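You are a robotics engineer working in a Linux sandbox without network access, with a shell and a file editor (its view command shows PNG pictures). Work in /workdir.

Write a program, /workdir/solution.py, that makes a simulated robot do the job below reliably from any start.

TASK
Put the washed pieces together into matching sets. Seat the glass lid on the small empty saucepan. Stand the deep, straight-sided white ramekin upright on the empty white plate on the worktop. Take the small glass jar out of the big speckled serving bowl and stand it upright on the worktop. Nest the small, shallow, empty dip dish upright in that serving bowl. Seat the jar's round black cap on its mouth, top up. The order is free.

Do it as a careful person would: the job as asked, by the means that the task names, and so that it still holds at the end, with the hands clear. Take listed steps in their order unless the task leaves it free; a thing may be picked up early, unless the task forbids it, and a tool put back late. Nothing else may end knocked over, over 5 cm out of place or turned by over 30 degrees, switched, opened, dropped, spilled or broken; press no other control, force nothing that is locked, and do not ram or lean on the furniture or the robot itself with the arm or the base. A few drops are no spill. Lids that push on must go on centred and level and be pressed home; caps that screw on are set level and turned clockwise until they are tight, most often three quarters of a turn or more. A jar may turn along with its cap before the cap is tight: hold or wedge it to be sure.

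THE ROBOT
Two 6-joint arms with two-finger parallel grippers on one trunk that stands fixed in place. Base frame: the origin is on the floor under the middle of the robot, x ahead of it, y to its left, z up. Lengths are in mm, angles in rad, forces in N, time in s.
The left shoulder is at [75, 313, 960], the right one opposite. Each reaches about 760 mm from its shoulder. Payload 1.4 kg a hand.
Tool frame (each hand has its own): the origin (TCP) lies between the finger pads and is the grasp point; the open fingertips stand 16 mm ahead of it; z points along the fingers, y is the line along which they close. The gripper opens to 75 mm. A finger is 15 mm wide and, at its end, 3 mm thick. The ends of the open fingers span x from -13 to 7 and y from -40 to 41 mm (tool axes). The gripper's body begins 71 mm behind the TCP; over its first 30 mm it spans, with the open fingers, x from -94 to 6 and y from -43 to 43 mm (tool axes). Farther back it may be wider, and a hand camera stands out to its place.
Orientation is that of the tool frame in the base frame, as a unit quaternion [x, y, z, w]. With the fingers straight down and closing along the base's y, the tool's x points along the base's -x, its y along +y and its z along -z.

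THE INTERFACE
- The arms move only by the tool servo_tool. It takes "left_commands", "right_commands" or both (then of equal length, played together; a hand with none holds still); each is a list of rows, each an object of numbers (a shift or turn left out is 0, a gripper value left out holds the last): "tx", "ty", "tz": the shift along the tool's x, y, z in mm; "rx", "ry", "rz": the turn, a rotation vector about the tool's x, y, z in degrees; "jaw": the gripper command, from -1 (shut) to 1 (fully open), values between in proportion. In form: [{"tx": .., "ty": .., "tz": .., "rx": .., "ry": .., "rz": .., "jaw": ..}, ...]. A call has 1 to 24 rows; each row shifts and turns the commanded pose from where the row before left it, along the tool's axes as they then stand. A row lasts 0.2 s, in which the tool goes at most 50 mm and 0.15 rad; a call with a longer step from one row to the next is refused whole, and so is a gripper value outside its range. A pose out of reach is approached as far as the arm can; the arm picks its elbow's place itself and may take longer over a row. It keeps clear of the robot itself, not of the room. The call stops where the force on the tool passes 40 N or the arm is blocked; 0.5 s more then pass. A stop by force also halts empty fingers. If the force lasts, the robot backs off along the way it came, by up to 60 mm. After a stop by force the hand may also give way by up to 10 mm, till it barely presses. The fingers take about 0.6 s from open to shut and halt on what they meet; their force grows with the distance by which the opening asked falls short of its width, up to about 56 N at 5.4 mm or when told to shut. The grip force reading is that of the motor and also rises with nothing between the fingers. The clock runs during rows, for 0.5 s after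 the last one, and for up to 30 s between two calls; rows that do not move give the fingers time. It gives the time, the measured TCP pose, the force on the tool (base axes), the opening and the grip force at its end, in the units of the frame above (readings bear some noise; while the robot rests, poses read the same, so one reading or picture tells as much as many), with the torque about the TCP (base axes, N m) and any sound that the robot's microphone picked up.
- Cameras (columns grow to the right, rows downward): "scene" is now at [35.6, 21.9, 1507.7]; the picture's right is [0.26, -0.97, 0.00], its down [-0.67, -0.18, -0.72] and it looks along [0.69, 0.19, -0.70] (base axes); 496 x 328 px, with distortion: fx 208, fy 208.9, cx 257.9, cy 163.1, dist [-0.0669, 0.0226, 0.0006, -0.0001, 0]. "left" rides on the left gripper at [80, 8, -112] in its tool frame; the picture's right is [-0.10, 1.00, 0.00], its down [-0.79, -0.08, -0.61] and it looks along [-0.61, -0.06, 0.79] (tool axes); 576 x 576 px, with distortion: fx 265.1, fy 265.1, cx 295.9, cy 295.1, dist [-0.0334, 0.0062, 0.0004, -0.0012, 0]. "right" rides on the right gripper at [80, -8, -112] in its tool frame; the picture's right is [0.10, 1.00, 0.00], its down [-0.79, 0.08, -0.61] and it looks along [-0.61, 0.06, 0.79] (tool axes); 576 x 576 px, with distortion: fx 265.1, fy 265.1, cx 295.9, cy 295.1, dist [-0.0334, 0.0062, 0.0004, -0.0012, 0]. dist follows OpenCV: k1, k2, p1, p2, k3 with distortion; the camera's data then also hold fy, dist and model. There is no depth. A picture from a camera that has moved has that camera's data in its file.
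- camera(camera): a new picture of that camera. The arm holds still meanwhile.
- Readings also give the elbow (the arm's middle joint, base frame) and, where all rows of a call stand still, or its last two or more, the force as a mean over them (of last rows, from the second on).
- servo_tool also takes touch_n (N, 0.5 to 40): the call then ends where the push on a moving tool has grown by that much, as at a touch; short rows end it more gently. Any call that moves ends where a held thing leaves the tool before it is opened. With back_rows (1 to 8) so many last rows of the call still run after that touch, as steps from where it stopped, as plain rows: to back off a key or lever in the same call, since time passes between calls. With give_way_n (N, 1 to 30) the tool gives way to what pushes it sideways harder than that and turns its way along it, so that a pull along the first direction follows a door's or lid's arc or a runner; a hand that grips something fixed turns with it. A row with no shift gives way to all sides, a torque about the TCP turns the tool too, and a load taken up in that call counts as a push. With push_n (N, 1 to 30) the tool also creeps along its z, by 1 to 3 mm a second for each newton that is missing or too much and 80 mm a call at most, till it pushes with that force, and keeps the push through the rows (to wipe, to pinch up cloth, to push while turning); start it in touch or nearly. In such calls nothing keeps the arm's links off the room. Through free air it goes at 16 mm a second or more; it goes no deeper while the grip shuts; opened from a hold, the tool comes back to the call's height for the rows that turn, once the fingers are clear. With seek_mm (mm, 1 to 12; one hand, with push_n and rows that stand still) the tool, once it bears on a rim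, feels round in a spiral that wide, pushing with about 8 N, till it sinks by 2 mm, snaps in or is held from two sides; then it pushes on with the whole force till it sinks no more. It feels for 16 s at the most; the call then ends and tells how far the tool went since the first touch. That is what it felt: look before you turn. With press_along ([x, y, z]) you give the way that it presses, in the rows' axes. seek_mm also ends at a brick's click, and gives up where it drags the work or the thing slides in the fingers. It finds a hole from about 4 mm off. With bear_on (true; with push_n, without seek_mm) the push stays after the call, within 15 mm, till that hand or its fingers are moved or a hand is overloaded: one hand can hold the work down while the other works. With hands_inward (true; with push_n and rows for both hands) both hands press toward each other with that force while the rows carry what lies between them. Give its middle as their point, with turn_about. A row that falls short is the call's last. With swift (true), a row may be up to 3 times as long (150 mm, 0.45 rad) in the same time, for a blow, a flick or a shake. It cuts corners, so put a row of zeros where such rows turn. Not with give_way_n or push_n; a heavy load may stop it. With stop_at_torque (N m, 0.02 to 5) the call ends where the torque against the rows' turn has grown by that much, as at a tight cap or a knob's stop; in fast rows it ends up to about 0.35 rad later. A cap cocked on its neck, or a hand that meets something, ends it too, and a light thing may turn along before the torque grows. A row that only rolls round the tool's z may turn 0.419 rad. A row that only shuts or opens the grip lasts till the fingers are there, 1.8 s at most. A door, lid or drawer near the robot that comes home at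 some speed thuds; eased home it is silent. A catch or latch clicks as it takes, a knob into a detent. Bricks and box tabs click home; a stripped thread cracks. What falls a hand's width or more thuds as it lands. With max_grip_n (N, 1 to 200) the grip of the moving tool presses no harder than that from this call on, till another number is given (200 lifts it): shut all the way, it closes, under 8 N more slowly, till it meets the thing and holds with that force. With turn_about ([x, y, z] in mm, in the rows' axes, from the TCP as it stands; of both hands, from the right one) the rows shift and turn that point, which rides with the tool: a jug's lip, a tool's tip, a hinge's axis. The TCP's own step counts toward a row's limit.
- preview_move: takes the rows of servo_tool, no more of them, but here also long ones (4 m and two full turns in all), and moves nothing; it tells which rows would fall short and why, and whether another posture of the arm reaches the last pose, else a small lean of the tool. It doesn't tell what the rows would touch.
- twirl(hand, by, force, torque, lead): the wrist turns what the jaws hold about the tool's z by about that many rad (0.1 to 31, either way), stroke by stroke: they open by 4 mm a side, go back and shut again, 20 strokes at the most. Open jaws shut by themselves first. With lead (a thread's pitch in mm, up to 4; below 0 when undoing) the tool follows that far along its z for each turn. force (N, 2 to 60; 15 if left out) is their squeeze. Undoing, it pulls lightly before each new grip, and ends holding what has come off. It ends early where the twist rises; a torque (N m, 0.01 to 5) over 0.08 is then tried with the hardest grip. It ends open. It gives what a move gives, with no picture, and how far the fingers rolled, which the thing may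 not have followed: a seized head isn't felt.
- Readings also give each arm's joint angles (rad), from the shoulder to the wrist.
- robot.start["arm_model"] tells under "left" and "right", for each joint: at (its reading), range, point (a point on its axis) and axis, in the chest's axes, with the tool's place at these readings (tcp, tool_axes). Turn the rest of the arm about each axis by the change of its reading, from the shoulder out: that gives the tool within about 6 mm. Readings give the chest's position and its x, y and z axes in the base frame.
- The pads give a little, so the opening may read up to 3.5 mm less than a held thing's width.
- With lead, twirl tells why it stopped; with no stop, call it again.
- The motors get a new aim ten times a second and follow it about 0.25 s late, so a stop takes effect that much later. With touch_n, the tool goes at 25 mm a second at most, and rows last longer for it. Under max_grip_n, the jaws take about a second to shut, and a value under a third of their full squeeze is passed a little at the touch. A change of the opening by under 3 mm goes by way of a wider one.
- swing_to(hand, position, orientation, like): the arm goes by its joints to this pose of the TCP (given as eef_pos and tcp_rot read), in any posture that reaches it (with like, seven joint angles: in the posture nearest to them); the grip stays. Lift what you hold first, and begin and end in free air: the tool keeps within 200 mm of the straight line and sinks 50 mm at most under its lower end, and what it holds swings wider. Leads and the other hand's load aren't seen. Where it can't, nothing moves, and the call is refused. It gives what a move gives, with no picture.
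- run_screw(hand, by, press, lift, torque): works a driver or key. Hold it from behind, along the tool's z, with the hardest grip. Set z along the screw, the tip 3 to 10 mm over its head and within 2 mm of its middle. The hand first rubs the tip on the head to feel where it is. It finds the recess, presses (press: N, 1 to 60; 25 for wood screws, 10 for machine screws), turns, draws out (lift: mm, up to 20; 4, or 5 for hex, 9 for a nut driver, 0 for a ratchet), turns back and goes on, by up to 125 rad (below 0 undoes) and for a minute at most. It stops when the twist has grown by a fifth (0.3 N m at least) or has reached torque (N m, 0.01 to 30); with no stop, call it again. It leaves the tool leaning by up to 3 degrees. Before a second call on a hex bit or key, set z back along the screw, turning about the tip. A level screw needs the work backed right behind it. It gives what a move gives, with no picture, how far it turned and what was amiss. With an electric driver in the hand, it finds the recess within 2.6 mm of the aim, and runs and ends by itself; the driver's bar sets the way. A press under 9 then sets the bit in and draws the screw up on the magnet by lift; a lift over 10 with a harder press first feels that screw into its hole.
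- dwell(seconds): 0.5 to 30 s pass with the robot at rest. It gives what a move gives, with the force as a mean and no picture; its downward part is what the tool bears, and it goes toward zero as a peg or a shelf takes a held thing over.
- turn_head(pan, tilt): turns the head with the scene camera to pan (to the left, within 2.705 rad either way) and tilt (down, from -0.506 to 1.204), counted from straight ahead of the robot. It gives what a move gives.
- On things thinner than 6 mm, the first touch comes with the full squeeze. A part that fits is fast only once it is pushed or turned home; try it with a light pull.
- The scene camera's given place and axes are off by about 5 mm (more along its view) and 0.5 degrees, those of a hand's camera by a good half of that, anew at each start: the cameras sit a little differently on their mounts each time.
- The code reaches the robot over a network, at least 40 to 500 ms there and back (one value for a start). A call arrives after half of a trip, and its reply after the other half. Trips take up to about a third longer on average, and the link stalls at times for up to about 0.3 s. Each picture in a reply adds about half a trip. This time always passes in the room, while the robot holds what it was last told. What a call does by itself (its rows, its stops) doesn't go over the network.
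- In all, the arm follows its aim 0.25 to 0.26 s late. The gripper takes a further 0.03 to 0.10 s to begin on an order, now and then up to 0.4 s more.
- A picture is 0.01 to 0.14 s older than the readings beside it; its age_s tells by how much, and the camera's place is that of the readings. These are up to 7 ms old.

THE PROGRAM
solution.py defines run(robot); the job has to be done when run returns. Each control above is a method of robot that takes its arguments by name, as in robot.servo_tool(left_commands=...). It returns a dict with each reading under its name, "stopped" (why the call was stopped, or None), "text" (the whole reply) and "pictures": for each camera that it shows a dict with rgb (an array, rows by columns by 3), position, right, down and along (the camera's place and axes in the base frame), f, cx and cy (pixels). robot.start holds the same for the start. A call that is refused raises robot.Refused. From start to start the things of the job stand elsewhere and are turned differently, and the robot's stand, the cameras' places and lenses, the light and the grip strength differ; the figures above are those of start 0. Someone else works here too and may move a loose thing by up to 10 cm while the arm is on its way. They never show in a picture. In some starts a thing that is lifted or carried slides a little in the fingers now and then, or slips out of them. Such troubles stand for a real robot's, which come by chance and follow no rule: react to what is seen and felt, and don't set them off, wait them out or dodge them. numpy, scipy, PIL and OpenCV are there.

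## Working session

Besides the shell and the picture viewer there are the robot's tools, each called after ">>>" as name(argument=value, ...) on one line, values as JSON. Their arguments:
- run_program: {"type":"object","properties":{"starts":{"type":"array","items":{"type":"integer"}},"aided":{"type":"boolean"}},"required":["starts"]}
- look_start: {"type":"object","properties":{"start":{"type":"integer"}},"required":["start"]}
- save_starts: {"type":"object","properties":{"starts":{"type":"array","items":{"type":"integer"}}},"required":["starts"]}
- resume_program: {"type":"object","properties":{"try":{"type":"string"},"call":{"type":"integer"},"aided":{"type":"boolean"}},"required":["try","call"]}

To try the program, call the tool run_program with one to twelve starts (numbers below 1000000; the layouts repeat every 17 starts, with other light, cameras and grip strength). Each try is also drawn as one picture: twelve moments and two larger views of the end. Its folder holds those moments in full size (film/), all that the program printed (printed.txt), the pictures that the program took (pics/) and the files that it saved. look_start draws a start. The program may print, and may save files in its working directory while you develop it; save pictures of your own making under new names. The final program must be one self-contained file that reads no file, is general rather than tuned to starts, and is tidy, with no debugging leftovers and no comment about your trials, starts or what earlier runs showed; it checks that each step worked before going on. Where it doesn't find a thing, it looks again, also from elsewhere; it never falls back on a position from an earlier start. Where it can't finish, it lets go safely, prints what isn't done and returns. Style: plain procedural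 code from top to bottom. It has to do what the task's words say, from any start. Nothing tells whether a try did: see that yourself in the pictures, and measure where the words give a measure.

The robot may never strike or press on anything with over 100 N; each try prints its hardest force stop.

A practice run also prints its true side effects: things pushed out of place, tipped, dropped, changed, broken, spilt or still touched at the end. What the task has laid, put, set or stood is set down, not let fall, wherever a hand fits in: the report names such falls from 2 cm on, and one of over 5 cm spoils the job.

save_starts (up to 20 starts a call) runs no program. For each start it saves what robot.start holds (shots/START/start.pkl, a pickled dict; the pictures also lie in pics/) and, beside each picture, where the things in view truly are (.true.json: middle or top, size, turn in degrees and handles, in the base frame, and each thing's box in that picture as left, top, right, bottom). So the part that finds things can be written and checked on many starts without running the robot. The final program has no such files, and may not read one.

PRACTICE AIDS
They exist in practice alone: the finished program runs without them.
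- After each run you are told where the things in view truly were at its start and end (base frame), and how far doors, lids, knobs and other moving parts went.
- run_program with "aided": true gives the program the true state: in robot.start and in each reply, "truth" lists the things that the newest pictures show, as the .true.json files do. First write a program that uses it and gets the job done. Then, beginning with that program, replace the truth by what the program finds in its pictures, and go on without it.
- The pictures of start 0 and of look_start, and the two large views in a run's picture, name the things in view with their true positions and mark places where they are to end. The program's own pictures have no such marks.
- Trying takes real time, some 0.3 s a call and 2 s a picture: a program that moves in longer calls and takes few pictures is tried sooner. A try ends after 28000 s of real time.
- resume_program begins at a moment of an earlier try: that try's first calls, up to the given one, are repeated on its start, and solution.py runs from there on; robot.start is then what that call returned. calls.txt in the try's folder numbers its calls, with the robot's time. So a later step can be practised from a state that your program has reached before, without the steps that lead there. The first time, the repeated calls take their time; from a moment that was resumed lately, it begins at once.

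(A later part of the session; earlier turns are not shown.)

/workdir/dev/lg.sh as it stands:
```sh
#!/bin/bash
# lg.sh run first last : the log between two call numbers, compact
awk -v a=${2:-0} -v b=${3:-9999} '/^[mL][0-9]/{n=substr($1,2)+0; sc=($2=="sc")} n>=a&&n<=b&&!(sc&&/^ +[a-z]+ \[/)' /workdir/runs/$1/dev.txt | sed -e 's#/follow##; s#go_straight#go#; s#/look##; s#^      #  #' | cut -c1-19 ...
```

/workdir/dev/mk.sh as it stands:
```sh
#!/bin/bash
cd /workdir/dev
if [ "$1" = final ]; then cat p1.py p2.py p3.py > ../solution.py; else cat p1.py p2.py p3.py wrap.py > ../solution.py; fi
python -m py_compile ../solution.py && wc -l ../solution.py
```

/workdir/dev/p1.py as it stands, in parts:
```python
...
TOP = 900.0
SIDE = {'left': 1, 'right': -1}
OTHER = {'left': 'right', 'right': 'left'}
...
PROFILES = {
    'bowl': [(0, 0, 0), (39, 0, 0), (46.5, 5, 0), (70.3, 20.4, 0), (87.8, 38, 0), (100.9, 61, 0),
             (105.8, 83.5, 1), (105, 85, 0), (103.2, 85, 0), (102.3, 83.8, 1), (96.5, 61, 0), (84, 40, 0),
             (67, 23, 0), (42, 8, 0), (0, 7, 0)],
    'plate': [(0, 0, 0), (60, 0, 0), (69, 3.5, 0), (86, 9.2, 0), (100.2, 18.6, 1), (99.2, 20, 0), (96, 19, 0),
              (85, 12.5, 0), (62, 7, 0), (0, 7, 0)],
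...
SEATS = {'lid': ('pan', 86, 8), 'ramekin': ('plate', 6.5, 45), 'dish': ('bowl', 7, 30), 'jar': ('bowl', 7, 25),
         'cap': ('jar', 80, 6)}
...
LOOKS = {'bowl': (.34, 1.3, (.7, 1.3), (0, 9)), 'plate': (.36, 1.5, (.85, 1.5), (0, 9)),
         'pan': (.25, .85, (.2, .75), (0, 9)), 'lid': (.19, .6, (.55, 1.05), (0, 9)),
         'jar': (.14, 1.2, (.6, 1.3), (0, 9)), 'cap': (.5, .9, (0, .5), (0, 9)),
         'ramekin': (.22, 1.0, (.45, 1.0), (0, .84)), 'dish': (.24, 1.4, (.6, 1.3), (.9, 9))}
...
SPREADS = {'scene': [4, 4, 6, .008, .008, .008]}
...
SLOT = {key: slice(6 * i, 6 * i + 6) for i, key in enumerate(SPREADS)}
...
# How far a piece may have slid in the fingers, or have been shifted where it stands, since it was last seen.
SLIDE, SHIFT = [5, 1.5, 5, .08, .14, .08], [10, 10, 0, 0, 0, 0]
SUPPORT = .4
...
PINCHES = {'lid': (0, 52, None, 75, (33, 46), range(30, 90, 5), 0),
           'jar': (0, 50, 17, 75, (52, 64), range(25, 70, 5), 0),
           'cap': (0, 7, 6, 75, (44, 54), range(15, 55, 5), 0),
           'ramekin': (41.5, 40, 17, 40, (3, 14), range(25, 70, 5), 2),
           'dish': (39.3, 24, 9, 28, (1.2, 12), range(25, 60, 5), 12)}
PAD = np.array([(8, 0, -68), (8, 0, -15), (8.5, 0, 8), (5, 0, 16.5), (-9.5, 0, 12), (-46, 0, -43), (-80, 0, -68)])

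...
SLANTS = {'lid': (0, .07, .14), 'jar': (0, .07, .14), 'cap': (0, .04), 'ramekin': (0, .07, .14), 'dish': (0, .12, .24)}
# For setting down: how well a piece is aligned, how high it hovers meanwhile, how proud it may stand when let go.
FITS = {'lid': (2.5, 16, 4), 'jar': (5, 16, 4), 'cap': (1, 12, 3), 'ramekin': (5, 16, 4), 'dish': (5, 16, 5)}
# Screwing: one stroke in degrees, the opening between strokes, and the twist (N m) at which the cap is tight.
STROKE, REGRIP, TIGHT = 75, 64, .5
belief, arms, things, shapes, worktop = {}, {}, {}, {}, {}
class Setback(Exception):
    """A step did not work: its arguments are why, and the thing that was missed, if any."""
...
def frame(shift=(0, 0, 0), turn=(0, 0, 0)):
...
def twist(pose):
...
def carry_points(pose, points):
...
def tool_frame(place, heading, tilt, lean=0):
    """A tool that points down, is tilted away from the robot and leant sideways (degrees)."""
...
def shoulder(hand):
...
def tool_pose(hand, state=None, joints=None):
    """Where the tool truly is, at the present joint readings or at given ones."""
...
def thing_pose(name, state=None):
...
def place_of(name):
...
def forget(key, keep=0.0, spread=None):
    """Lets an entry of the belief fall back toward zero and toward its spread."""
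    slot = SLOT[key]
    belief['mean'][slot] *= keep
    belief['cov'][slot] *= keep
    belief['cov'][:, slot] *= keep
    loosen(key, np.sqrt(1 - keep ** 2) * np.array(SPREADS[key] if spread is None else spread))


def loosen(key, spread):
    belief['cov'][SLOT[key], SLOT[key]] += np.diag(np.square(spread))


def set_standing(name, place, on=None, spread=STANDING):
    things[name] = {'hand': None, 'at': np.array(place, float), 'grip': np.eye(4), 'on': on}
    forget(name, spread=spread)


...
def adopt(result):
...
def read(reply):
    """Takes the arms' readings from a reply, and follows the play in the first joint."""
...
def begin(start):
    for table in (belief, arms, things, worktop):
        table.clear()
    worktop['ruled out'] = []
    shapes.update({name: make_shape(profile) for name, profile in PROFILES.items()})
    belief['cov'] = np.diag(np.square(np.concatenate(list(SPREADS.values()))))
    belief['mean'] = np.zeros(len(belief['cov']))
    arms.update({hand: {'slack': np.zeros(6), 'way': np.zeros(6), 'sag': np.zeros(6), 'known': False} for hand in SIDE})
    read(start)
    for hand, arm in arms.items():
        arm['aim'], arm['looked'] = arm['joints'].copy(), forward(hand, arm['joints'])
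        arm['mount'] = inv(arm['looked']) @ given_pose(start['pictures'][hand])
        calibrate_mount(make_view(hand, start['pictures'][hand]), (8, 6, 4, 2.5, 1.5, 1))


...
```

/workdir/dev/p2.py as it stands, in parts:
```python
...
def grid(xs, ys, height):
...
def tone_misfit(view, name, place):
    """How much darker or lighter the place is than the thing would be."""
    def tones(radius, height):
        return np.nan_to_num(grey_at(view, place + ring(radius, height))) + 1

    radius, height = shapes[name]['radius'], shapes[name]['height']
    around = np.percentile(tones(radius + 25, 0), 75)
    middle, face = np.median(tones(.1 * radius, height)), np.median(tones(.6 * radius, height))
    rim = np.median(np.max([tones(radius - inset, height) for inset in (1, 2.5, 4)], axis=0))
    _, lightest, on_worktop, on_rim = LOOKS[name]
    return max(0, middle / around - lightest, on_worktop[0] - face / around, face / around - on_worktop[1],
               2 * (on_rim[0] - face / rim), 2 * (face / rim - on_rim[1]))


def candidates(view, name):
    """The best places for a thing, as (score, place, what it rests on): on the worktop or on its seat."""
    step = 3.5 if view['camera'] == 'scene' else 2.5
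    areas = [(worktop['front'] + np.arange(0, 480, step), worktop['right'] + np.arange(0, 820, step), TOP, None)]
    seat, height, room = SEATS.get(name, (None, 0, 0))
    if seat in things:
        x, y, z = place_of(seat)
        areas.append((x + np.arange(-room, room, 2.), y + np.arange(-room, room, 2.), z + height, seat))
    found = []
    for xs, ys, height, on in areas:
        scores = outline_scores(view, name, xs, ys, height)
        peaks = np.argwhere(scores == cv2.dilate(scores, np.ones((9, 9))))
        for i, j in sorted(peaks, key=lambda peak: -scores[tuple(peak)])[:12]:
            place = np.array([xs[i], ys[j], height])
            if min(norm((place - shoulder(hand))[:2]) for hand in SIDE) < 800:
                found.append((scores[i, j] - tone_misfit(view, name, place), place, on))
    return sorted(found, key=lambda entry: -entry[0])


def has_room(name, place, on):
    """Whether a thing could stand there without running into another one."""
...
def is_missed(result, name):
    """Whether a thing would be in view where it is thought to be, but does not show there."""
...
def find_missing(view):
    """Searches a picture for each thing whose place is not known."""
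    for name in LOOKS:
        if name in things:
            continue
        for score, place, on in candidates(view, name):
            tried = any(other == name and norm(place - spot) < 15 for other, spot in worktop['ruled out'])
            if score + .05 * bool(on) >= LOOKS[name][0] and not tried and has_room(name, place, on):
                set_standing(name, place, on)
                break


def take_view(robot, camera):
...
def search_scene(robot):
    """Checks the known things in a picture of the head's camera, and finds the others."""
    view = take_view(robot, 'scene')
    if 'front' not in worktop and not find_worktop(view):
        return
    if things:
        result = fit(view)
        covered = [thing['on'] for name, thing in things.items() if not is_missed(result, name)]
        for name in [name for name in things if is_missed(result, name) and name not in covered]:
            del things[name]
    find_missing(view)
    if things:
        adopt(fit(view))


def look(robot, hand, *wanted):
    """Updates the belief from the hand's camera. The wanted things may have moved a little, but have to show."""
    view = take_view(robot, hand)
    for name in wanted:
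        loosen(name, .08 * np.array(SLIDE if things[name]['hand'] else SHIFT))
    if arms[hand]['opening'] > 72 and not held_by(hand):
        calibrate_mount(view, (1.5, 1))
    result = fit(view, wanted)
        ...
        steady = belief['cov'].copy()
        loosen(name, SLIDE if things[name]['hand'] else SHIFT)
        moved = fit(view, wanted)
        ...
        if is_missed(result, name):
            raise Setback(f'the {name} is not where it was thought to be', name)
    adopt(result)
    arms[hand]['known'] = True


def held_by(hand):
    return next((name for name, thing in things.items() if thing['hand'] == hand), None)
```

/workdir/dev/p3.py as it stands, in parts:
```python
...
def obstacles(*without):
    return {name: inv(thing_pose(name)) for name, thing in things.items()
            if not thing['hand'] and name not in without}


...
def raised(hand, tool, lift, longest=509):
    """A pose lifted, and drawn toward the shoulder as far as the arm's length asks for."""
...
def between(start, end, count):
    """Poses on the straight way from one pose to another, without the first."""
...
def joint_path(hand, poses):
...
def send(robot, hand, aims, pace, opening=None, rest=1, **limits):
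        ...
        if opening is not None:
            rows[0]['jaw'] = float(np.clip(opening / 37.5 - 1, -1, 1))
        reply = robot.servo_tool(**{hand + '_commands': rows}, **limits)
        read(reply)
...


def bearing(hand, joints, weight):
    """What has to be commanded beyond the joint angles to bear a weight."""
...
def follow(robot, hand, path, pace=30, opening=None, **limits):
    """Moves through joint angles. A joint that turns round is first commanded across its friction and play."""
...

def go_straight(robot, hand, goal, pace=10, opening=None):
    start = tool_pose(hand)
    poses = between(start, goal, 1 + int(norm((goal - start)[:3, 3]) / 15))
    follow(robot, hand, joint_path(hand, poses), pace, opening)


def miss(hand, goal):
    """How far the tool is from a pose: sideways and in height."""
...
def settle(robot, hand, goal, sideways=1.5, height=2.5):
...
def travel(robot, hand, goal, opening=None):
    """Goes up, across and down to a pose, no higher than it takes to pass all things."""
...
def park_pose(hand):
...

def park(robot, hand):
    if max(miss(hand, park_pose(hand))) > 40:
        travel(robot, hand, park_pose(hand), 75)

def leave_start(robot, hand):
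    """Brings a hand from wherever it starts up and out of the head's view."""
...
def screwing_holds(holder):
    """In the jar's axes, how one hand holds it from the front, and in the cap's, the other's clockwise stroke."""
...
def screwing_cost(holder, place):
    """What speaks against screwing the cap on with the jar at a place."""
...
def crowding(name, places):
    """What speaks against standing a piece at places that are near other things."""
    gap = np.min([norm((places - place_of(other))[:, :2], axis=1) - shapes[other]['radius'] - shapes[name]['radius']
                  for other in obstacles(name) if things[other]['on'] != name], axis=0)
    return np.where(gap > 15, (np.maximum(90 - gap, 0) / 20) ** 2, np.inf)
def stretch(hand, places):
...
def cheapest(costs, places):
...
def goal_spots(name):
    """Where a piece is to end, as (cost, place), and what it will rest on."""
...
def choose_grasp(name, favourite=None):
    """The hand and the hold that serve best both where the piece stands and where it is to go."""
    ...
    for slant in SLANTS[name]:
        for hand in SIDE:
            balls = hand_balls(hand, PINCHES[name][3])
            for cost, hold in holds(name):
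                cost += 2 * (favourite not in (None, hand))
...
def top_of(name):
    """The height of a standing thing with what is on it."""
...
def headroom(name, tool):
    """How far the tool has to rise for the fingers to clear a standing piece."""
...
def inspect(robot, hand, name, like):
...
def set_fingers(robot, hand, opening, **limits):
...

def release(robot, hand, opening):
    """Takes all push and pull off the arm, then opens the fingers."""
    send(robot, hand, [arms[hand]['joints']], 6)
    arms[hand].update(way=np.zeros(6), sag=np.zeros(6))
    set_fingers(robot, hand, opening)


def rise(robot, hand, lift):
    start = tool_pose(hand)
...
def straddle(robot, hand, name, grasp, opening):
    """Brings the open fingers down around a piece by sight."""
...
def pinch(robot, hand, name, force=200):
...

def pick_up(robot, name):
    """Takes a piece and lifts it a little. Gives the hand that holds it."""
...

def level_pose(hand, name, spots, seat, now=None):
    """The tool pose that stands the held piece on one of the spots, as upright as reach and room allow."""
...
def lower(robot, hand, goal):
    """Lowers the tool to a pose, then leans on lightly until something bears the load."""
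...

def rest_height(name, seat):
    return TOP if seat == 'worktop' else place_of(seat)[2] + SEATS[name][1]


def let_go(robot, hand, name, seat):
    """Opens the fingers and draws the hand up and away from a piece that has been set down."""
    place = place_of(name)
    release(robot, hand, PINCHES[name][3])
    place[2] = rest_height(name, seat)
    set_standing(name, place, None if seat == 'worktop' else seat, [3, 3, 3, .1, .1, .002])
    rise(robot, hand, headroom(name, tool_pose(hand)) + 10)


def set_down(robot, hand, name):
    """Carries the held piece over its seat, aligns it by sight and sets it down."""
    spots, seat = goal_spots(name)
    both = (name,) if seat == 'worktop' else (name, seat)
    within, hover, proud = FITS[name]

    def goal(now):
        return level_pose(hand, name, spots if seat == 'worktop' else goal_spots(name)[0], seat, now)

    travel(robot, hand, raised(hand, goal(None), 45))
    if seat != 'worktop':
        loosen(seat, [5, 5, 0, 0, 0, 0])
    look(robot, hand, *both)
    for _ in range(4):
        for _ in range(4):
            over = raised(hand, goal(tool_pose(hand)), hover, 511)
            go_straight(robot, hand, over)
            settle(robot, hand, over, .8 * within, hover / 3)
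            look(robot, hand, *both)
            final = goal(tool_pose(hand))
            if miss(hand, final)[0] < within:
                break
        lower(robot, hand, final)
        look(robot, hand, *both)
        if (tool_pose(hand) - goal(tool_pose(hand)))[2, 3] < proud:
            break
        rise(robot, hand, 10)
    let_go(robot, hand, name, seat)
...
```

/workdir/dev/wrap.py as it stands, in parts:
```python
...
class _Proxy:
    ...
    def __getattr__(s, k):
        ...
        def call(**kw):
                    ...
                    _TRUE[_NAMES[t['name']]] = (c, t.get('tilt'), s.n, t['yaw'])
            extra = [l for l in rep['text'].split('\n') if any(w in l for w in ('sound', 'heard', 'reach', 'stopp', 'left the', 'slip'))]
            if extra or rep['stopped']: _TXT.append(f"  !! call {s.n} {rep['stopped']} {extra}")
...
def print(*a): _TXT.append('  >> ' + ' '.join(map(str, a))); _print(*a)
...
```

```bash
cd /workdir/dev; python - <<'EOF'
import re
p1=open('p1.py').read();p2=open('p2.py').read();p3=open('p3.py').read()
def rep(s,a,b,n=1):
    assert s.count(a)==n,(s.count(a),a)
    return s.replace(a,b)
# belief
p1=rep(p1,"""    loosen(key, np.sqrt(1 - keep ** 2) * np.array(SPREADS[key] if spread is None else spread))


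def loosen(key, spread):
    belief['cov'][SLOT[key], SLOT[key]] += np.diag(np.square(spread))
""","""    loosen(np.sqrt(1 - keep ** 2) * np.array(SPREADS[key] if spread is None else spread), key)


def loosen(spread, *keys):
    \"\"\"Allows for an unknown change that some entries of the belief have made together.\"\"\"
    for one in keys:
        for other in keys:
            belief['cov'][SLOT[one], SLOT[other]] += np.diag(np.square(spread))
""")
p1=rep(p1,"'grip': np.eye(4), 'on': on}","'grip': np.eye(4), 'on': on, 'checked': False}")
p1=rep(p1,"    worktop['ruled out'] = []\n","    worktop.update(doubted=[], capped=False, tight=False)\n")
p1=rep(p1,"""    arms.update({hand: {'slack': np.zeros(6), 'way': np.zeros(6), 'sag': np.zeros(6), 'known': False} for hand in SIDE})
""","""    for hand in SIDE:
        arms[hand] = {'slack': np.zeros(6), 'way': np.zeros(6), 'sag': np.zeros(6), 'known': False, 'wide': 75}
""")
p1=rep(p1,"""# For setting down: how well a piece is aligned, how high it hovers meanwhile, how proud it may stand when let go.
FITS = {'lid': (2.5, 16, 4), 'jar': (5, 16, 4), 'cap': (1, 12, 3), 'ramekin': (5, 16, 4), 'dish': (5, 16, 5)}
""","""# How closely each piece is aligned before it is lowered, and how high it hovers meanwhile.
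ALIGNING = {'lid': (2.5, 16), 'jar': (5, 16), 'cap': (1, 12), 'ramekin': (5, 16), 'dish': (5, 16)}
# How far off its seat's middle, how proud and how tilted a piece may end.
LIMITS = {'lid': (5, 4, .03), 'jar': (np.inf, 4, .1), 'cap': (4, 3, .09), 'ramekin': (25, 4, .08), 'dish': (28, 5, .17)}
""")
p1=rep(p1,"SLIDE, SHIFT = [5, 1.5, 5, .08, .14, .08], [10, 10, 0, 0, 0, 0]","SLIDE, SHIFT = np.array([5, 1.5, 5, .08, .14, .08]), np.array([10, 10, 0, 0, 0, 0])")
# finding
p2=rep(p2,"""                found.append((scores[i, j] - tone_misfit(view, name, place), place, on))
""","""                doubts = sum(other == name and norm(place - spot) < 15 for other, spot in worktop['doubted'])
                found.append((scores[i, j] - tone_misfit(view, name, place) - .1 * doubts, place, on))
""")
p2=rep(p2,"""    radius, height = shapes[name]['radius'], shapes[name]['height']
    around""","""    if name == 'jar' and worktop['capped']:
        name, place = 'cap', place + (0, 0, SEATS['cap'][1])
    radius, height = shapes[name]['radius'], shapes[name]['height']
    around""")
p2=rep(p2,"""            tried = any(other == name and norm(place - spot) < 15 for other, spot in worktop['ruled out'])
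            if score + .05 * bool(on) >= LOOKS[name][0] and not tried and has_room(name, place, on):
""","""            if score + .05 * bool(on) >= LOOKS[name][0] and has_room(name, place, on):
""")
p2=rep(p2,"""        covered = [thing['on'] for name, thing in things.items() if not is_missed(result, name)]
        for name in [name for name in things if is_missed(result, name) and name not in covered]:
            del things[name]
""","""        kept = [name for name, thing in things.items() if thing['hand'] or not is_missed(result, name)]
        for name in set(things) - set(kept) - {things[name]['on'] for name in kept}:
            del things[name]
""")
p2=rep(p2,"loosen(name, .08 * np.array(SLIDE if things[name]['hand'] else SHIFT))","loosen(.08 * (SLIDE if things[name]['hand'] else SHIFT), name)")
p2=rep(p2,"loosen(name, SLIDE if things[name]['hand'] else SHIFT)","loosen(SLIDE if things[name]['hand'] else SHIFT, name)")
p2=rep(p2,"""            raise Setback(f'the {name} is not where it was thought to be', name)
    adopt(result)
    arms[hand]['known'] = True
""","""            raise Setback(f'the {name} is not where it was thought to be', name)
        things[name]['checked'] = True
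    adopt(result)
    arms[hand]['known'] = arms[hand]['known'] or bool(wanted)


def lose(name):
    \"\"\"Drops a thing that did not show where it was thought to stand, and doubts that place from now on.\"\"\"
    if name in things and not things[name]['hand']:
        worktop['doubted'].append((name, place_of(name)))
        del things[name]
""")
# moving
p3=rep(p3,"""            if not thing['hand'] and name not in without}""","""            if not thing['hand'] and name not in without and thing['on'] not in without}""")
p3=rep(p3,"for other in obstacles(name) if things[other]['on'] != name], axis=0)","for other in obstacles(name)], axis=0)")
p3=rep(p3,"""            rows[0]['jaw'] = float(np.clip(opening / 37.5 - 1, -1, 1))
""","""            rows[0]['jaw'] = opening / 37.5 - 1
            arm['wide'] = opening or arm['wide']
""")
p3=rep(p3,"""def go_straight(robot, hand, goal, pace=10, opening=None):
    start = tool_pose(hand)
    poses = between(start, goal, 1 + int(norm((goal - start)[:3, 3]) / 15))
    follow(robot, hand, joint_path(hand, poses), pace, opening)
""","""def go_straight(robot, hand, goal, pace=10):
    change = twist(inv(tool_pose(hand)) @ goal)
    count = 1 + int(max(norm(change[:3]) / 15, norm(change[3:]) / .15))
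    follow(robot, hand, joint_path(hand, between(tool_pose(hand), goal, count)), pace)
""")
p3=rep(p3,"travel(robot, hand, park_pose(hand), 75)","travel(robot, hand, park_pose(hand), None if held_by(hand) else 75)")
p3=rep(p3,'''def release(robot, hand, opening):
    """Takes all push and pull off the arm, then opens the fingers."""''','''def release(robot, hand):
    """Takes all push and pull off the arm, then opens the fingers as wide as they came."""''')
p3=rep(p3,"    set_fingers(robot, hand, opening)\n\n\ndef rise","    set_fingers(robot, hand, arms[hand]['wide'])\n\n\ndef rise")
i=p3.index('def pick_up');j=p3.index('def level_pose');k=p3.index('def rest_height')
p3=p3[:i]+'''def find_grasp(robot, name):
    """Looks at a piece from close by with the hand that suits it best. Gives that hand and its grasp."""
    hand = None
    for _ in range(3):
        chosen, grasp = choose_grasp(name, hand)
        if chosen == hand:
            return hand, grasp
        if hand:
            park(robot, hand)
        hand = chosen
        loosen(.6 * SHIFT, name)
        inspect(robot, hand, name, grasp)
    raise Setback(f'no hand suits the {name}', None)


def pick_up(robot, hand, name, grasp):
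    """Takes a piece and lifts it a little. A piece that slips meanwhile is put back."""
    radius, height, _, opening, *_ = PINCHES[name]
    straddle(robot, hand, name, grasp, opening)
    before, seat = thing_pose(name), things[name]['on']
    pinch(robot, hand, name)
    start, width = tool_pose(hand), arms[hand]['opening']
    grip = inv(start) @ before
    beside = carry_points(grip, np.array([0, 0, height]))[1]
    grip[1, 3] += np.sign(beside) * radius - beside
    for rider in [one for one in things if things[one]['on'] == name]:
        del things[rider]
    things[name].update(hand=hand, grip=grip, on=None)
    forget(name, spread=[2, 1, 2, .06, .04, .04] if radius else [1.5, 1, 1.5, .015, .02, .015])
    try:
        go_straight(robot, hand, raised(hand, start, 35, 511))
        if arms[hand]['opening'] < max(width - 4, EMPTY):
            raise Setback(f'the {name} slipped', None)
        look(robot, hand, name)
    except Setback:
        if arms[hand]['opening'] > EMPTY:
            go_straight(robot, hand, start, 4)
        release(robot, hand)
        set_standing(name, before[:3, 3], seat)
        raise


'''+p3[j:k]+'''def rest_height(name, seat):
    return TOP if seat == 'worktop' else place_of(seat)[2] + SEATS[name][1]


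def let_go(robot, hand, name, seat):
    """Opens the fingers and draws the hand up and away from a piece that has been set down."""
    place = place_of(name)
    release(robot, hand)
    place[2] = rest_height(name, seat)
    set_standing(name, place, None if seat == 'worktop' else seat, [3, 3, 3, .1, .1, .002])
    if name == 'cap':
        worktop['capped'] = seat == 'jar'
    rise(robot, hand, headroom(name, tool_pose(hand)) + 10)


def set_down(robot, hand, name):
    """Carries the held piece over its seat, aligns it by sight, lowers it until it sits, and lets go."""
    spots, seat = goal_spots(name)
    both = (name,) if seat == 'worktop' else (name, seat)
    within, hover = ALIGNING[name]

    def goal(now):
        return level_pose(hand, name, spots if seat == 'worktop' else goal_spots(name)[0], seat, now)

    wall = 0 if seat == 'worktop' else top_of(seat) - rest_height(name, seat)
    travel(robot, hand, raised(hand, goal(None), max(45, wall + 20)))
    loosen(.5 * SHIFT, *both[1:])
    look(robot, hand, *both)
    travel(robot, hand, raised(hand, goal(tool_pose(hand)), 45))
    for _ in range(4):
        for _ in range(4):
            over = raised(hand, goal(tool_pose(hand)), hover, 511)
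            go_straight(robot, hand, over)
            settle(robot, hand, over, .8 * within, hover / 3)
            look(robot, hand, *both)
            final = goal(tool_pose(hand))
            if miss(hand, final)[0] < within:
                break
        lower(robot, hand, final)
        look(robot, hand, *both)
        if (tool_pose(hand) - goal(tool_pose(hand)))[2, 3] < LIMITS[name][1]:
            break
        rise(robot, hand, 10)
    let_go(robot, hand, name, seat)
    inspect(robot, hand, name, tool_pose(hand))


def put_aside(robot, hand, name):
    """Sets a held piece down on the nearest clear part of the worktop."""
    places = grid(worktop['front'] + shapes[name]['radius'] + np.arange(30, 200, 15),
                  worktop['right'] + shapes[name]['radius'] + np.arange(40, 640, 15), TOP).reshape(-1, 3)
    spots = cheapest(crowding(name, places) + stretch(hand, places) + norm(places - place_of(name), axis=1) / 200, places)
    try:
        goal = level_pose(hand, name, spots, 'worktop')
    except Setback:
        goal = frame(spots[0][1] - place_of(name)) @ tool_pose(hand)
    travel(robot, hand, raised(hand, goal, 45))
    lower(robot, hand, goal)
    let_go(robot, hand, name, 'worktop')


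# ---------------------------------------------------------------- screwing the cap on

def turn_cap(robot, hand, push):
    """Turns the pinched cap clockwise by one stroke, with a light push. Tells whether it resisted."""
    start, middle = tool_pose(hand), place_of('cap')
    poses = [frame(middle, (0, 0, -turn)) @ frame(-middle) @ start for turn in np.radians(np.linspace(0, STROKE, 9))]
    path = [joints + bearing(hand, joints, -push) for joints in joint_path(hand, poses)]
    try:
        follow(robot, hand, path, 10, stop_at_torque=TIGHT)
    except Setback as setback:
        if 'torque' not in setback.args[0]:
            raise
        return True
    return arms[hand]['moment'] > .8 * TIGHT


def tighten(robot):
    """Holds the jar with one hand and turns its cap with the other, until two strokes in a row meet resistance."""
    holder = min(SIDE, key=lambda hand: screwing_cost(hand, place_of('jar')))
    turner, (hold, stroke) = OTHER[holder], screwing_holds(holder)
    loosen(.5 * SHIFT, 'jar', 'cap')
    inspect(robot, holder, 'cap', hold)
    straddle(robot, holder, 'jar', hold, 75)
    pinch(robot, holder, 'jar')
    loosen(.3 * SHIFT, 'jar', 'cap')
    inspect(robot, turner, 'cap', stroke[0])
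    straddle(robot, turner, 'cap', stroke[0], REGRIP)
    resisted = 0
    for count in range(9):
        pinch(robot, turner, 'cap', 25)
        resisted = resisted + 1 if turn_cap(robot, turner, 2.5 if count < 5 else 7) else 0
        release(robot, turner)
        loosen(.4 * SHIFT, 'jar', 'cap')
        loosen([0, 0, 1, .01, .01, 0], 'cap')
        if resisted == 2:
            worktop['tight'] = True
            break
        go_straight(robot, turner, frame(place_of('cap')) @ stroke[0])
        look(robot, turner, 'cap')
        settle(robot, turner, frame(place_of('cap')) @ stroke[0], 2, 2.5)
    rise(robot, turner, headroom('cap', tool_pose(turner)) + 30)
    park(robot, turner)
    release(robot, holder)
    rise(robot, holder, headroom('jar', tool_pose(holder)) + 10)
    inspect(robot, holder, 'cap', tool_pose(holder))


# ---------------------------------------------------------------- the job

def search(robot):
    """Finds all things: with the head, then with the head turned, then with the hands' cameras."""
    pan, tilt = robot.start['head pan, tilt']
    search_scene(robot)
    for turn, nod in ((-.4, .15), (.15, .25), (0, 0)):
        if len(things) < len(PROFILES):
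            robot.turn_head(pan=pan + turn, tilt=tilt + nod)
            search_scene(robot)
    if 'front' not in worktop:
        return
    places = [(worktop['front'] + 60, worktop['right'] + y, TOP) for y in (140, 340, 540)]
    for place in places + [place_of(name) for name in ('bowl', 'plate') if name in things]:
        hand = min(SIDE, key=lambda hand: norm(place - shoulder(hand)))
        if len(things) < len(PROFILES) and not held_by(hand):
            x, y, _ = place - shoulder(hand)
            over = raised(hand, tool_frame(place, np.degrees(np.arctan2(y, x)), 30), 165)
            travel(robot, hand, over, 75)
            look(robot, hand)
            find_missing(take_view(robot, hand))
            park(robot, hand)


def is_done(step):
    """Whether a piece has been seen from close by to sit as it should; or whether the cap is tight."""
    if step == 'screwing':
        return worktop['tight'] and is_done('cap')
    if step not in things or things[step]['hand'] or not things[step]['checked']:
        return False
    pose, on = thing_pose(step), things[step]['on']
    aside, proud, tilt = LIMITS[step]
    if pose[2, 2] < np.cos(tilt):
        return False
    if step == 'jar':
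        return on is None and (worktop['tight'] or min(screwing_cost(hand, pose[:3, 3]) for hand in SIDE) < np.inf)
    return (on == SEATS[step][0] and on in things and norm((pose[:3, 3] - place_of(on))[:2]) < aside
            and pose[2, 3] - rest_height(step, on) < proud)


def is_due(step):
    """Whether a step is still to be taken, and can be now."""
    if worktop['tight'] and step in ('jar', 'cap', 'screwing'):
        return False
    if step == 'screwing':
        return is_done('cap') and is_done('jar')
    if step not in things or is_done(step):
        return False
    if step == 'dish' and 'jar' in things and things['jar']['on'] or step == 'cap' and not is_done('jar'):
        return False
    return step == 'jar' or SEATS[step][0] in things


def move(robot, name):
    """Brings a piece to its place, unless a close look shows that it is there. Follows a seat that was moved."""
    hand, grasp = find_grasp(robot, name)
    if is_done(name):
        return
    pick_up(robot, hand, name, grasp)
    try:
        set_down(robot, hand, name)
    except Setback as setback:
        seat = setback.args[1]
        if seat in (None, name) or not held_by(hand):
            raise
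        park(robot, hand)
        lose(seat)
        search(robot)
        if seat not in things:
            raise
        set_down(robot, hand, name)


def free_hand(robot, hand):
    """Sets down what a hand still holds, opens it and lifts it above all things."""
    read(robot.dwell(seconds=.5))
    name = held_by(hand)
    if name and arms[hand]['opening'] > EMPTY:
        put_aside(robot, hand, name)
    elif name:
        del things[name]
    release(robot, hand)
    rise(robot, hand, max(TOP + 140 - tool_pose(hand)[2, 3], 10))


def recover(robot):
    """Brings both hands back to their parking places, empty; the upper one goes first."""
    for hand in sorted(SIDE, key=lambda hand: -tool_pose(hand)[2, 3]):
        for _ in range(3):
            try:
                if held_by(hand) or not is_parked(hand):
                    free_hand(robot, hand)
                    park(robot, hand)
            except Setback as setback:
                print(f'Setback on the way back: {setback.args[0]}.')


def run(robot):
    begin(robot.start)
    tries = dict.fromkeys(('lid', 'ramekin', 'jar', 'dish', 'cap', 'screwing'), 0)
    for hand in SIDE:
        leave_start(robot, hand)
    for _ in range(5 * len(tries)):
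        try:
            search(robot)
            step = next((step for step in tries if tries[step] < 4 and is_due(step)), None)
            if step is None:
                break
            tries[step] += 1
            if step == 'screwing':
                tighten(robot)
            else:
                move(robot, step)
            for hand in SIDE:
                park(robot, hand)
        except Setback as setback:
            why, missed = setback.args
            print(f'Setback: {why}.')
            recover(robot)
            lose(missed)
    undone = [step for step in tries if not is_done(step)]
    print('Not done: ' + ', '.join(undone) + '.' if undone else 'All pieces are in place and the cap is tight.')
'''
p3=rep(p3,"""def park(robot, hand):
    if max(miss(hand, park_pose(hand))) > 40:
""","""def is_parked(hand):
    return max(miss(hand, park_pose(hand))) < 40


def park(robot, hand):
    if not is_parked(hand):
""")
p1=rep(p1,"PAD = np.array","EMPTY = 1.2\nPAD = np.array")
open('p1.py','w').write(p1);open('p2.py','w').write(p2);open('p3.py','w').write(p3)
w=open('wrap.py').read()
w=rep(w,"""if any(w in l for w in ('sound', 'heard', 'reach', 'stopp', 'left the', 'slip'))]""","""if any(w in l for w in ('sound', 'heard', 'reach', 'stopp', 'left the', 'slip', 'torque', 'ended'))]""")
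open('wrap.py','w').write(w)
EOF
./mk.sh; python -m pyflakes ../solution.py 2>&1 | head
```

```text
1430 ../solution.py
python3.13: No module named pyflakes
```

>>> run_program(starts=[10,0,6], aided=true)

```text
start 10: the program ran to its end; ended at 1027 s after 461 calls; force stops 0; side effects: none; picture: runs/016_start10/film.png
truly, at the start (base frame, mm): small saucepan lid middle [471.0, 47.0, 929.0], turned 2.0 degrees; small saucepan middle [730.0, 111.0, 949.0], turned 90.0 degrees; ramekin middle [479.0, -251.0, 923.0], turned -98.0 degrees; side plate middle [680.0, -205.0, 910.0], turned -90.0 degrees; green pesto jar middle [680.0, -425.0, 950.0], turned -90.0 degrees; right worktop top [820.0, -185.0, 900.0], turned -90.0 degrees; dip dish middle [446.0, -481.0, 915.0], turned 179.0 degrees; serving bowl middle [680.0, -425.0, 942.0], turned -90.0 degrees; lid middle [500.0, -160.0, 906.0], turned -90.0 degrees; inset hob front knob middle [565.0, 238.0, 920.0], turned to 0.0 degrees (shut 0.0, open 240.0); top utensil chest drawer middle [642.0, -200.0, 779.0], slid to 0.0 (shut 0.0, open 475.0); inset hob rear knob middle [670.0, 238.0, 920.0], turned to 0.0 degrees (shut 0.0, open 240.0); right pan cupboard door middle [444.0, 338.0, 510.0], turned to 0.0 degrees (shut 0.0, open 108.0); second utensil chest drawer middle [642.0, -200.0, 635.0], slid to 0.0 (shut 0.0, open 475.0); striped tea towel middle [642.0, 599.0, 915.0], its own corners [[844.0, 560.0, 913.0], [874.0, 535.0, 913.0], [568.0, 510.0, 913.0], [522.0, 496.0, 915.0]], 38% lying open
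truly, at the end (base frame, mm): small saucepan lid middle [558.0, 140.0, 940.0], turned 5.0 degrees; small saucepan middle [730.0, 111.0, 949.0], turned 90.0 degrees; ramekin middle [683.0, -207.0, 929.0], turned -102.0 degrees; side plate middle [680.0, -205.0, 910.0], turned -90.0 degrees; green pesto jar middle [406.0, -102.0, 943.0], turned -62.0 degrees; right worktop top [820.0, -185.0, 900.0], turned -90.0 degrees; dip dish middle [681.0, -425.0, 922.0], turned -144.0 degrees; serving bowl middle [680.0, -425.0, 942.0], turned -90.0 degrees; lid middle [406.0, -102.0, 983.0], turned -4.0 degrees; striped tea towel middle [642.0, 599.0, 915.0], its own corners [[844.0, 560.0, 913.0], [874.0, 535.0, 913.0], [568.0, 510.0, 913.0], [522.0, 496.0, 915.0]], 38% lying open
truly, parts that move: inset hob front knob turns from 0 (shut) to 240 (open) degrees: 0 at the start, 0 to 0.2 on the way, 0.2 at the end; top utensil chest drawer slides from 0 (shut) to 475 (open) mm: 0 at the start, 0 to 0 on the way, 0 at the end; inset hob rear knob turns from 0 (shut) to 240 (open) degrees: 0 at the start, 0 to 0 on the way, 0 at the end; right pan cupboard door turns from 0 (shut) to 108 (open) degrees: 0 at the start, 0 to 0 on the way, 0 at the end; second utensil chest drawer slides from 0 (shut) to 475 (open) mm: 0 at the start, 0 to 0 on the way, 0 at the end; table hob rear knob turns from 0 (shut) to 240 (open) degrees: 0 at the start, 0 to 0 on the way, 0 at the end
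Setback: the lid is not where it was thought to be.
Setback on the way back: the left arm stopped: out of reach.
Setback: no hand can bring the lid to its place.
Setback: no hand can bring the lid to its place.
Setback: the plate is not where it was thought to be.
Setback: the right arm stopped: stopped in row 9 (right hand): the held thing left the tool; the commanded pose is now the measured one.
Setback: the jar slipped.
Setback: the right arm stopped: stopped in row 1 (right hand): the held thing left the tool; the commanded pose is now the measured one.
Setback: the right arm stopped: stopped in row 19 (right hand): the held thing left the tool; the commanded pose is now the measured one.
Setback on the way back: the right arm stopped: stopped in row 1 (right hand): the held thing left the tool; the commanded pose is now the measured one.
Setback: the right arm stopped: stopped in row 19 (right hand): the held thing left the tool; the commanded pose is now the measured one.
Not done: lid, jar, cap, screwing.

start 0: the program ran to its end; ended at 525 s after 258 calls; force stops 0; side effects: none; picture: runs/016_start0/film.png
truly, at the start (base frame, mm): small saucepan lid middle [478.0, 327.0, 929.0], turned -97.0 degrees; small saucepan middle [686.0, 412.0, 949.0], turned 90.0 degrees; ramekin middle [440.0, 50.0, 923.0], turned -90.0 degrees; side plate middle [630.0, 95.0, 910.0], turned -90.0 degrees; green pesto jar middle [630.0, -125.0, 950.0], turned -90.0 degrees; right worktop top [770.0, 115.0, 900.0], turned -90.0 degrees; dip dish middle [410.0, -134.0, 915.0], turned 104.0 degrees; serving bowl middle [630.0, -125.0, 942.0], turned -90.0 degrees; lid middle [450.0, 140.0, 906.0], turned -90.0 degrees; inset hob front knob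 middle [515.0, 538.0, 920.0], turned to 0.0 degrees (shut 0.0, open 240.0); hob isolator switch middle [600.0, -281.0, 720.0], turned to 90.0 degrees (shut 0.0, open 90.0); inset hob rear knob middle [620.0, 538.0, 920.0], turned to 0.0 degrees (shut 0.0, open 240.0); right pan cupboard door middle [394.0, 638.0, 510.0], turned to 0.0 degrees (shut 0.0, open 108.0); striped tea towel middle [592.0, 899.0, 915.0], its own corners [[794.0, 860.0, 913.0], [824.0, 835.0, 913.0], [518.0, 810.0, 913.0], [472.0, 796.0, 915.0]], 38% lying open
truly, at the end (base frame, mm): small saucepan lid middle [502.0, 483.0, 953.0], turned -75.0 degrees; small saucepan middle [686.0, 412.0, 949.0], turned 90.0 degrees; ramekin middle [634.0, 93.0, 929.0], turned -93.0 degrees; side plate middle [630.0, 95.0, 910.0], turned -90.0 degrees; green pesto jar middle [420.0, 17.0, 943.0], turned -64.0 degrees; right worktop top [770.0, 115.0, 900.0], turned -90.0 degrees; dip dish middle [636.0, -116.0, 922.0], turned 76.0 degrees; serving bowl middle [630.0, -125.0, 942.0], turned -90.0 degrees; lid middle [420.0, 17.0, 986.0], turned -106.0 degrees; inset hob front knob middle [515.0, 538.0, 920.0], turned to 0.6 degrees (shut 0.0, open 240.0); inset hob rear knob middle [620.0, 538.0, 920.0], turned to 0.0 degrees (shut 0.0, open 240.0)
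truly, parts that move: inset hob front knob turns from 0 (shut) to 240 (open) degrees: 0 at the start, 0 to 1 on the way, 0.6 at the end; hob isolator switch turns from 0 (shut) to 90 (open) degrees: 90 at the start, 90 to 90 on the way, 90 at the end; inset hob rear knob turns from 0 (shut) to 240 (open) degrees: 0 at the start, 0 to 0 on the way, 0 at the end; right pan cupboard door turns from 0 (shut) to 108 (open) degrees: 0 at the start, 0 to 0 on the way, 0 at the end; top utensil chest drawer slides from 0 (shut) to 475 (open) mm: 0 at the start, 0 to 0 on the way, 0 at the end; second utensil chest drawer slides from 0 (shut) to 475 (open) mm: 0 at the start, 0 to 0 on the way, 0 at the end
Setback: the pan is not where it was thought to be.
Setback: the lid is not where it was thought to be.
Setback: the lid is not where it was thought to be.
Setback: no hand can bring the lid to its place.
Setback: the cap is not where it was thought to be.
Setback: no hand can bring the cap to its place.
Setback: no hand can bring the cap to its place.
Setback: no hand can bring the cap to its place.
Not done: lid, cap, screwing.

start 6: the program ran to its end; ended at 487 s after 230 calls; force stops 0; side effects: none; picture: runs/016_start6/film.png
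truly, at the start (base frame, mm): small saucepan lid middle [441.0, 286.0, 929.0], turned -85.0 degrees; small saucepan middle [714.0, 361.0, 949.0], turned 76.0 degrees; ramekin middle [429.0, -35.0, 923.0], turned 155.0 degrees; side plate middle [630.0, 45.0, 910.0], turned -90.0 degrees; green pesto jar middle [630.0, -175.0, 950.0], turned -90.0 degrees; right worktop top [770.0, 65.0, 900.0], turned -90.0 degrees; dip dish middle [398.0, -254.0, 915.0], turned 16.0 degrees; serving bowl middle [630.0, -175.0, 942.0], turned -90.0 degrees; lid middle [450.0, 90.0, 906.0], turned -90.0 degrees; inset hob front knob middle [515.0, 488.0, 920.0], turned to 0.0 degrees (shut 0.0, open 240.0); hob isolator switch middle [600.0, -331.0, 720.0], turned to 90.0 degrees (shut 0.0, open 90.0); inset hob rear knob middle [620.0, 488.0, 920.0], turned to 0.0 degrees (shut 0.0, open 240.0); right pan cupboard door middle [394.0, 588.0, 510.0], turned to 0.0 degrees (shut 0.0, open 108.0)
truly, at the end (base frame, mm): small saucepan lid middle [693.0, 280.0, 1015.0], turned -83.0 degrees; small saucepan middle [714.0, 361.0, 949.0], turned 76.0 degrees; ramekin middle [634.0, 41.0, 929.0], turned -168.0 degrees; side plate middle [630.0, 45.0, 910.0], turned -90.0 degrees; green pesto jar middle [407.0, -59.0, 943.0], turned -76.0 degrees; right worktop top [770.0, 65.0, 900.0], turned -90.0 degrees; dip dish middle [646.0, -180.0, 922.0], turned 42.0 degrees; serving bowl middle [630.0, -175.0, 942.0], turned -90.0 degrees; lid middle [407.0, -59.0, 983.0], turned -22.0 degrees; inset hob front knob middle [515.0, 488.0, 920.0], turned to 0.0 degrees (shut 0.0, open 240.0); inset hob rear knob middle [620.0, 488.0, 920.0], turned to 0.0 degrees (shut 0.0, open 240.0)
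truly, parts that move: inset hob front knob turns from 0 (shut) to 240 (open) degrees: 0 at the start, 0 to 0 on the way, 0 at the end; hob isolator switch turns from 0 (shut) to 90 (open) degrees: 90 at the start, 90 to 90 on the way, 90 at the end; inset hob rear knob turns from 0 (shut) to 240 (open) degrees: 0 at the start, 0 to 0 on the way, 0 at the end; right pan cupboard door turns from 0 (shut) to 108 (open) degrees: 0 at the start, 0 to 0 on the way, 0 at the end; top utensil chest drawer slides from 0 (shut) to 475 (open) mm: 0 at the start, 0 to 0 on the way, 0 at the end; second utensil chest drawer slides from 0 (shut) to 475 (open) mm: 0 at the start, 0 to 0 on the way, 0 at the end
Setback: the right arm stopped: stopped in row 2 (right hand): the held thing left the tool; the commanded pose is now the measured one.
Setback: no hand can bring the cap to its place.
Setback: no hand can bring the cap to its place.
Setback: no hand can bring the cap to its place.
Not done: cap, screwing.
```

```bash
cd /workdir/dev; ./lg.sh 016_start0 0 62 | cut -c1-230
```

```text
m1 t4 l leave_start [228 559 1079] short[-1.9 -0.7 -1.4] F[2 1 1] o75.0/0
m2 t8 r leave_start [229 -561 1077] short[-0.9 -0.5 -2.6] F[-1 2 -2] o75.0/0
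L3 sc search/search_scene/search_scene d2/0.0 bow 0.78/87 pla 0.78/32 pan 0.64/66 lid 0.54/104 jar 0.58/31 cap 0.84/12 ram 0.62/56 dis 0.76/42
m4 t14 l move/find_grasp/inspect/travel [268 624 1210] short[-0.6 2.2 -2.4] F[1 2 1] o75.0/0
m5 t17 l move/find_grasp/inspect/travel [428 317 1185] short[-2.2 -4.8 6.1] F[4 1 5] o75.0/0
m6 t21 l move/find_grasp/inspect/travel [429 326 1033] short[-0.7 3.5 -2.1] F[3 -1 3] o75.0/0
L7 le move/find_grasp/inspect/look d8/4.2 lid* 0.72/283 cap 0.27/23 gain [13] | lid [476.4 329.4 900.0] t0.0 err[-1.6 2.4 0.0] tt0
m8 t23 l move/pick_up/straddle/travel [472 330 992] short[0.1 0.4 -0.3] F[-0 1 2] o75.0/0
m9 t25 l move/pick_up/straddle/go [473 327 981] short[0.7 -1.6 0.1] F[0 1 2] o75.0/0
L10 le move/pick_up/straddle/look d4/0.5 lid* 0.70/353 gain [-0] | lid [477.6 329.9 900.0] t0.0 err[-0.4 2.9 -0.0] tt0
m11 t28 l move/pick_up/straddle/settle/go [473 329 979] short[-0.5 -0.7 -1.2] F[-3 0 -0] o75.0/0
m12 t30 l move/pick_up/straddle/go [473 330 952] short[-0.1 0.8 -0.4] F[-0 1 2] o75.0/0
L13 le move/pick_up/straddle/look d0/0.1 lid* 0.62/411 gain [-1] | lid [477.5 330.1 900.0] t0.0 err[-0.5 3.1 -0.0] tt0
m14 t33 l move/pick_up/pinch/set_fingers [472 330 950] short[-1.0 0.9 -2.6] F[-1 -1 1] o40.0/56
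m15 t36 l move/pick_up/go [470 329 984] short[-2.1 -0.5 -1.3] F[0 0 -6] o40.0/56
L16 le move/pick_up/look d1/0.1 lid* 0.61/396 gain [-3] | lid [475.1 330.3 933.3] t1.2 err[-0.3 4.2 0.3] tt1
m17 t39 l move/set_down/travel [470 329 1045] short[-0.9 0.6 1.9] F[0 -0 -5] o40.0/56
m18 t42 l move/set_down/travel [685 334 1080] short[2.3 -1.0 -0.9] F[11 0 1] o39.8/55
L19 le move/set_down/look d6/0.2 pan* 0.75/74 lid* 0.62/396 gain [81 82] MOVED | lid [693.9 330.4 1035.7] t4.2 err[1.4 4.4 -1.3] tt5 | pan [681.0 333.7 900.0] t0.0 err[-5.0 4.7 -2.1] tt0
m20 t45 l move/set_down/travel [673 333 1070] short[-1.4 -0.8 -11.2] F[-8 1 -10] o39.8/54
m21 t47 l move/set_down/go [675 333 1060] short[0.0 -0.3 7.8] F[7 1 -1] o39.8/55
m22 t49 l move/set_down/settle/go [677 334 1060] short[1.8 1.2 7.0] F[7 0 -1] o39.8/54
m23 t50 l move/set_down/settle/go [677 333 1059] short[2.3 -0.1 6.1] F[-4 1 -3] o39.8/54
m24 t52 l move/set_down/settle/go [677 333 1058] short[2.1 0.1 5.3] F[-2 0 -3] o39.8/55
m25 t53 l move/set_down/settle/go [677 333 1058] short[1.9 -0.0 5.5] F[3 0 0] o39.8/54
L26 le move/set_down/look d0/0.0 pan* 0.15/113 lid* 0.65/396 gain [1 1] MOVED | lid [683.7 333.4 1007.5] t1.1 err[1.1 4.4 14.5] tt1 | pan [682.9 333.6 900.0] t0.0 err[-3.1 4.5 -2.1] tt0
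m27 t56 l move/park/travel [670 333 1058] short[-6.7 -0.1 -12.4] F[-10 0 -6] o39.8/55
m29 t64 l move/park/travel [231 562 1081] short[1.4 2.2 0.9] F[3 2 -0] o39.8/55
L30 sc move/search/search_scene/search_scene d2/0.2 bow 0.78/87 pla 0.77/32 lid 0.36/88 jar 0.60/30 cap 0.83/12 ram 0.60/56 dis 0.77/42 pan 0.67/66
m32 t72 l move/set_down/travel [674 336 1079] short[-1.7 1.4 -2.8] F[10 1 2] o39.8/54
L33 le move/set_down/look d1/0.1 lid* 0.60/395 pan* 0.29/101 gain [-1 11] MOVED | lid [677.3 336.5 1027.1] t2.9 err[4.7 3.6 17.1] tt3 | pan [699.2 330.3 900.0] t0.0 err[13.2 1.3 -2.1] tt0
  >> Setback: the pan is not where it was thought to be.
m35 t78 l recover/free_hand/put_aside/travel [471 470 1028] short[-2.9 -2.4 -3.0] F[6 1 -1] o39.8/54
m36 t80 l recover/free_hand/put_aside/travel [472 473 994] short[-2.2 0.2 -1.5] F[1 -0 -1] o39.8/54
m37 t83 l recover/free_hand/put_aside/lower/go [490 480 989] short[15.6 7.6 38.5] F[-2 -1 5] o39.8/54
m38 t85 l recover/free_hand/put_aside/lower [490 480 989] short[3.0 1.3 7.4] F[-2 -1 5] o39.8/54
m39 t87 l recover/free_hand/put_aside/lower [489 481 989] short[2.4 1.8 6.8] F[-2 -1 5] o39.8/55
m40 t89 l recover/free_hand/put_aside/lower [490 480 988] short[3.3 -0.2 6.7] F[-4 -1 5] o39.8/54
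m41 t90 l recover/free_hand/put_aside/lower [489 480 987] short[2.4 1.0 6.8] F[-4 -2 6] o39.8/54
m42 t94 l recover/free_hand/put_aside/let_go/release [490 481 989] short[2.7 2.3 8.3] F[-1 -1 0] o39.8/55
m43 t95 l recover/free_hand/put_aside/let_go/release/set_fingers [490 481 988] short[2.6 2.1 7.9] F[1 1 1] o74.8/0
m44 t98 l recover/free_hand/put_aside/let_go/rise [490 480 987] short[-0.1 -0.1 -1.8] F[2 -1 2] o74.8/0
m45 t99 l recover/free_hand/release [490 480 986] short[-0.7 0.4 -2.4] F[-2 -1 -1] o74.8/0
m46 t101 l recover/free_hand/release/set_fingers [490 480 986] short[-0.7 0.4 -2.4] F[-2 -1 -1] o74.8/0
m47 t104 l recover/free_hand/rise [491 480 1040] short[1.3 -0.2 -0.2] F[-0 -0 -3] o74.8/0
m48 t107 l recover/park/travel [229 557 1085] short[-1.2 -2.7 5.4] F[-1 -2 -2] o74.8/0
L49 sc search/search_scene/search_scene d1/0.1 bow 0.78/87 pla 0.76/31 lid 0.53/94 jar 0.59/30 cap 0.83/12 ram 0.59/56 dis 0.77/42 pan 0.34/73
m50 t110 l move/find_grasp/inspect/travel [473 475 1029] short[0.4 -0.3 -7.7] F[-0 1 2] o74.8/0
L51 le move/find_grasp/inspect/look d1/0.8 lid* 0.42/344 pan 0.16/118 gain [-2] | lid [505.0 488.0 905.1] t9.9 err[7.1 2.2 -19.3] tt19
m52 t113 l move/pick_up/straddle/travel [499 486 1000] short[-2.4 -0.3 -0.9] F[-1 0 2] o74.8/0
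m53 t115 l move/pick_up/straddle/go [504 487 991] short[2.6 0.6 2.3] F[0 1 2] o74.8/0
L54 le move/pick_up/straddle/look d2/0.1 lid* 0.37/366 pan 0.33/96 gain [-0] MOVED | lid [504.3 488.3 904.9] t9.8 err[6.4 2.5 -19.5] tt19
  >> Setback: the lid is not where it was thought to be.
m56 t118 l recover/free_hand/release [504 487 990] short[2.5 1.2 1.4] F[-0 1 0] o74.8/0
m57 t120 l recover/free_hand/release/set_fingers [504 487 990] short[2.5 1.2 1.4] F[-1 0 0] o74.8/0
m58 t123 l recover/free_hand/rise [503 487 1038] short[-0.3 -0.2 -2.0] F[-4 -2 -3] o74.8/0
m59 t126 l recover/park/travel [233 558 1080] short[2.9 -2.3 0.0] F[-0 -1 -4] o74.8/0
L60 sc search/search_scene/search_scene d1/0.0 bow 0.78/87 pla 0.77/31 jar 0.60/30 cap 0.83/12 ram 0.60/56 dis 0.77/42 pan 0.33/71 lid 0.57/97
m61 t130 l move/find_grasp/inspect/travel [490 493 1037] short[1.0 4.8 2.3] F[0 1 2] o74.8/0
L62 le move/find_grasp/inspect/look d1/0.6 pan 0.12/93 lid* 0.31/285 gain [9] MOVED | lid [527.0 496.5 900.0] t0.0 err[25.0 13.5 -24.0] tt19
  >> Setback: the lid is not where it was thought to be.
```

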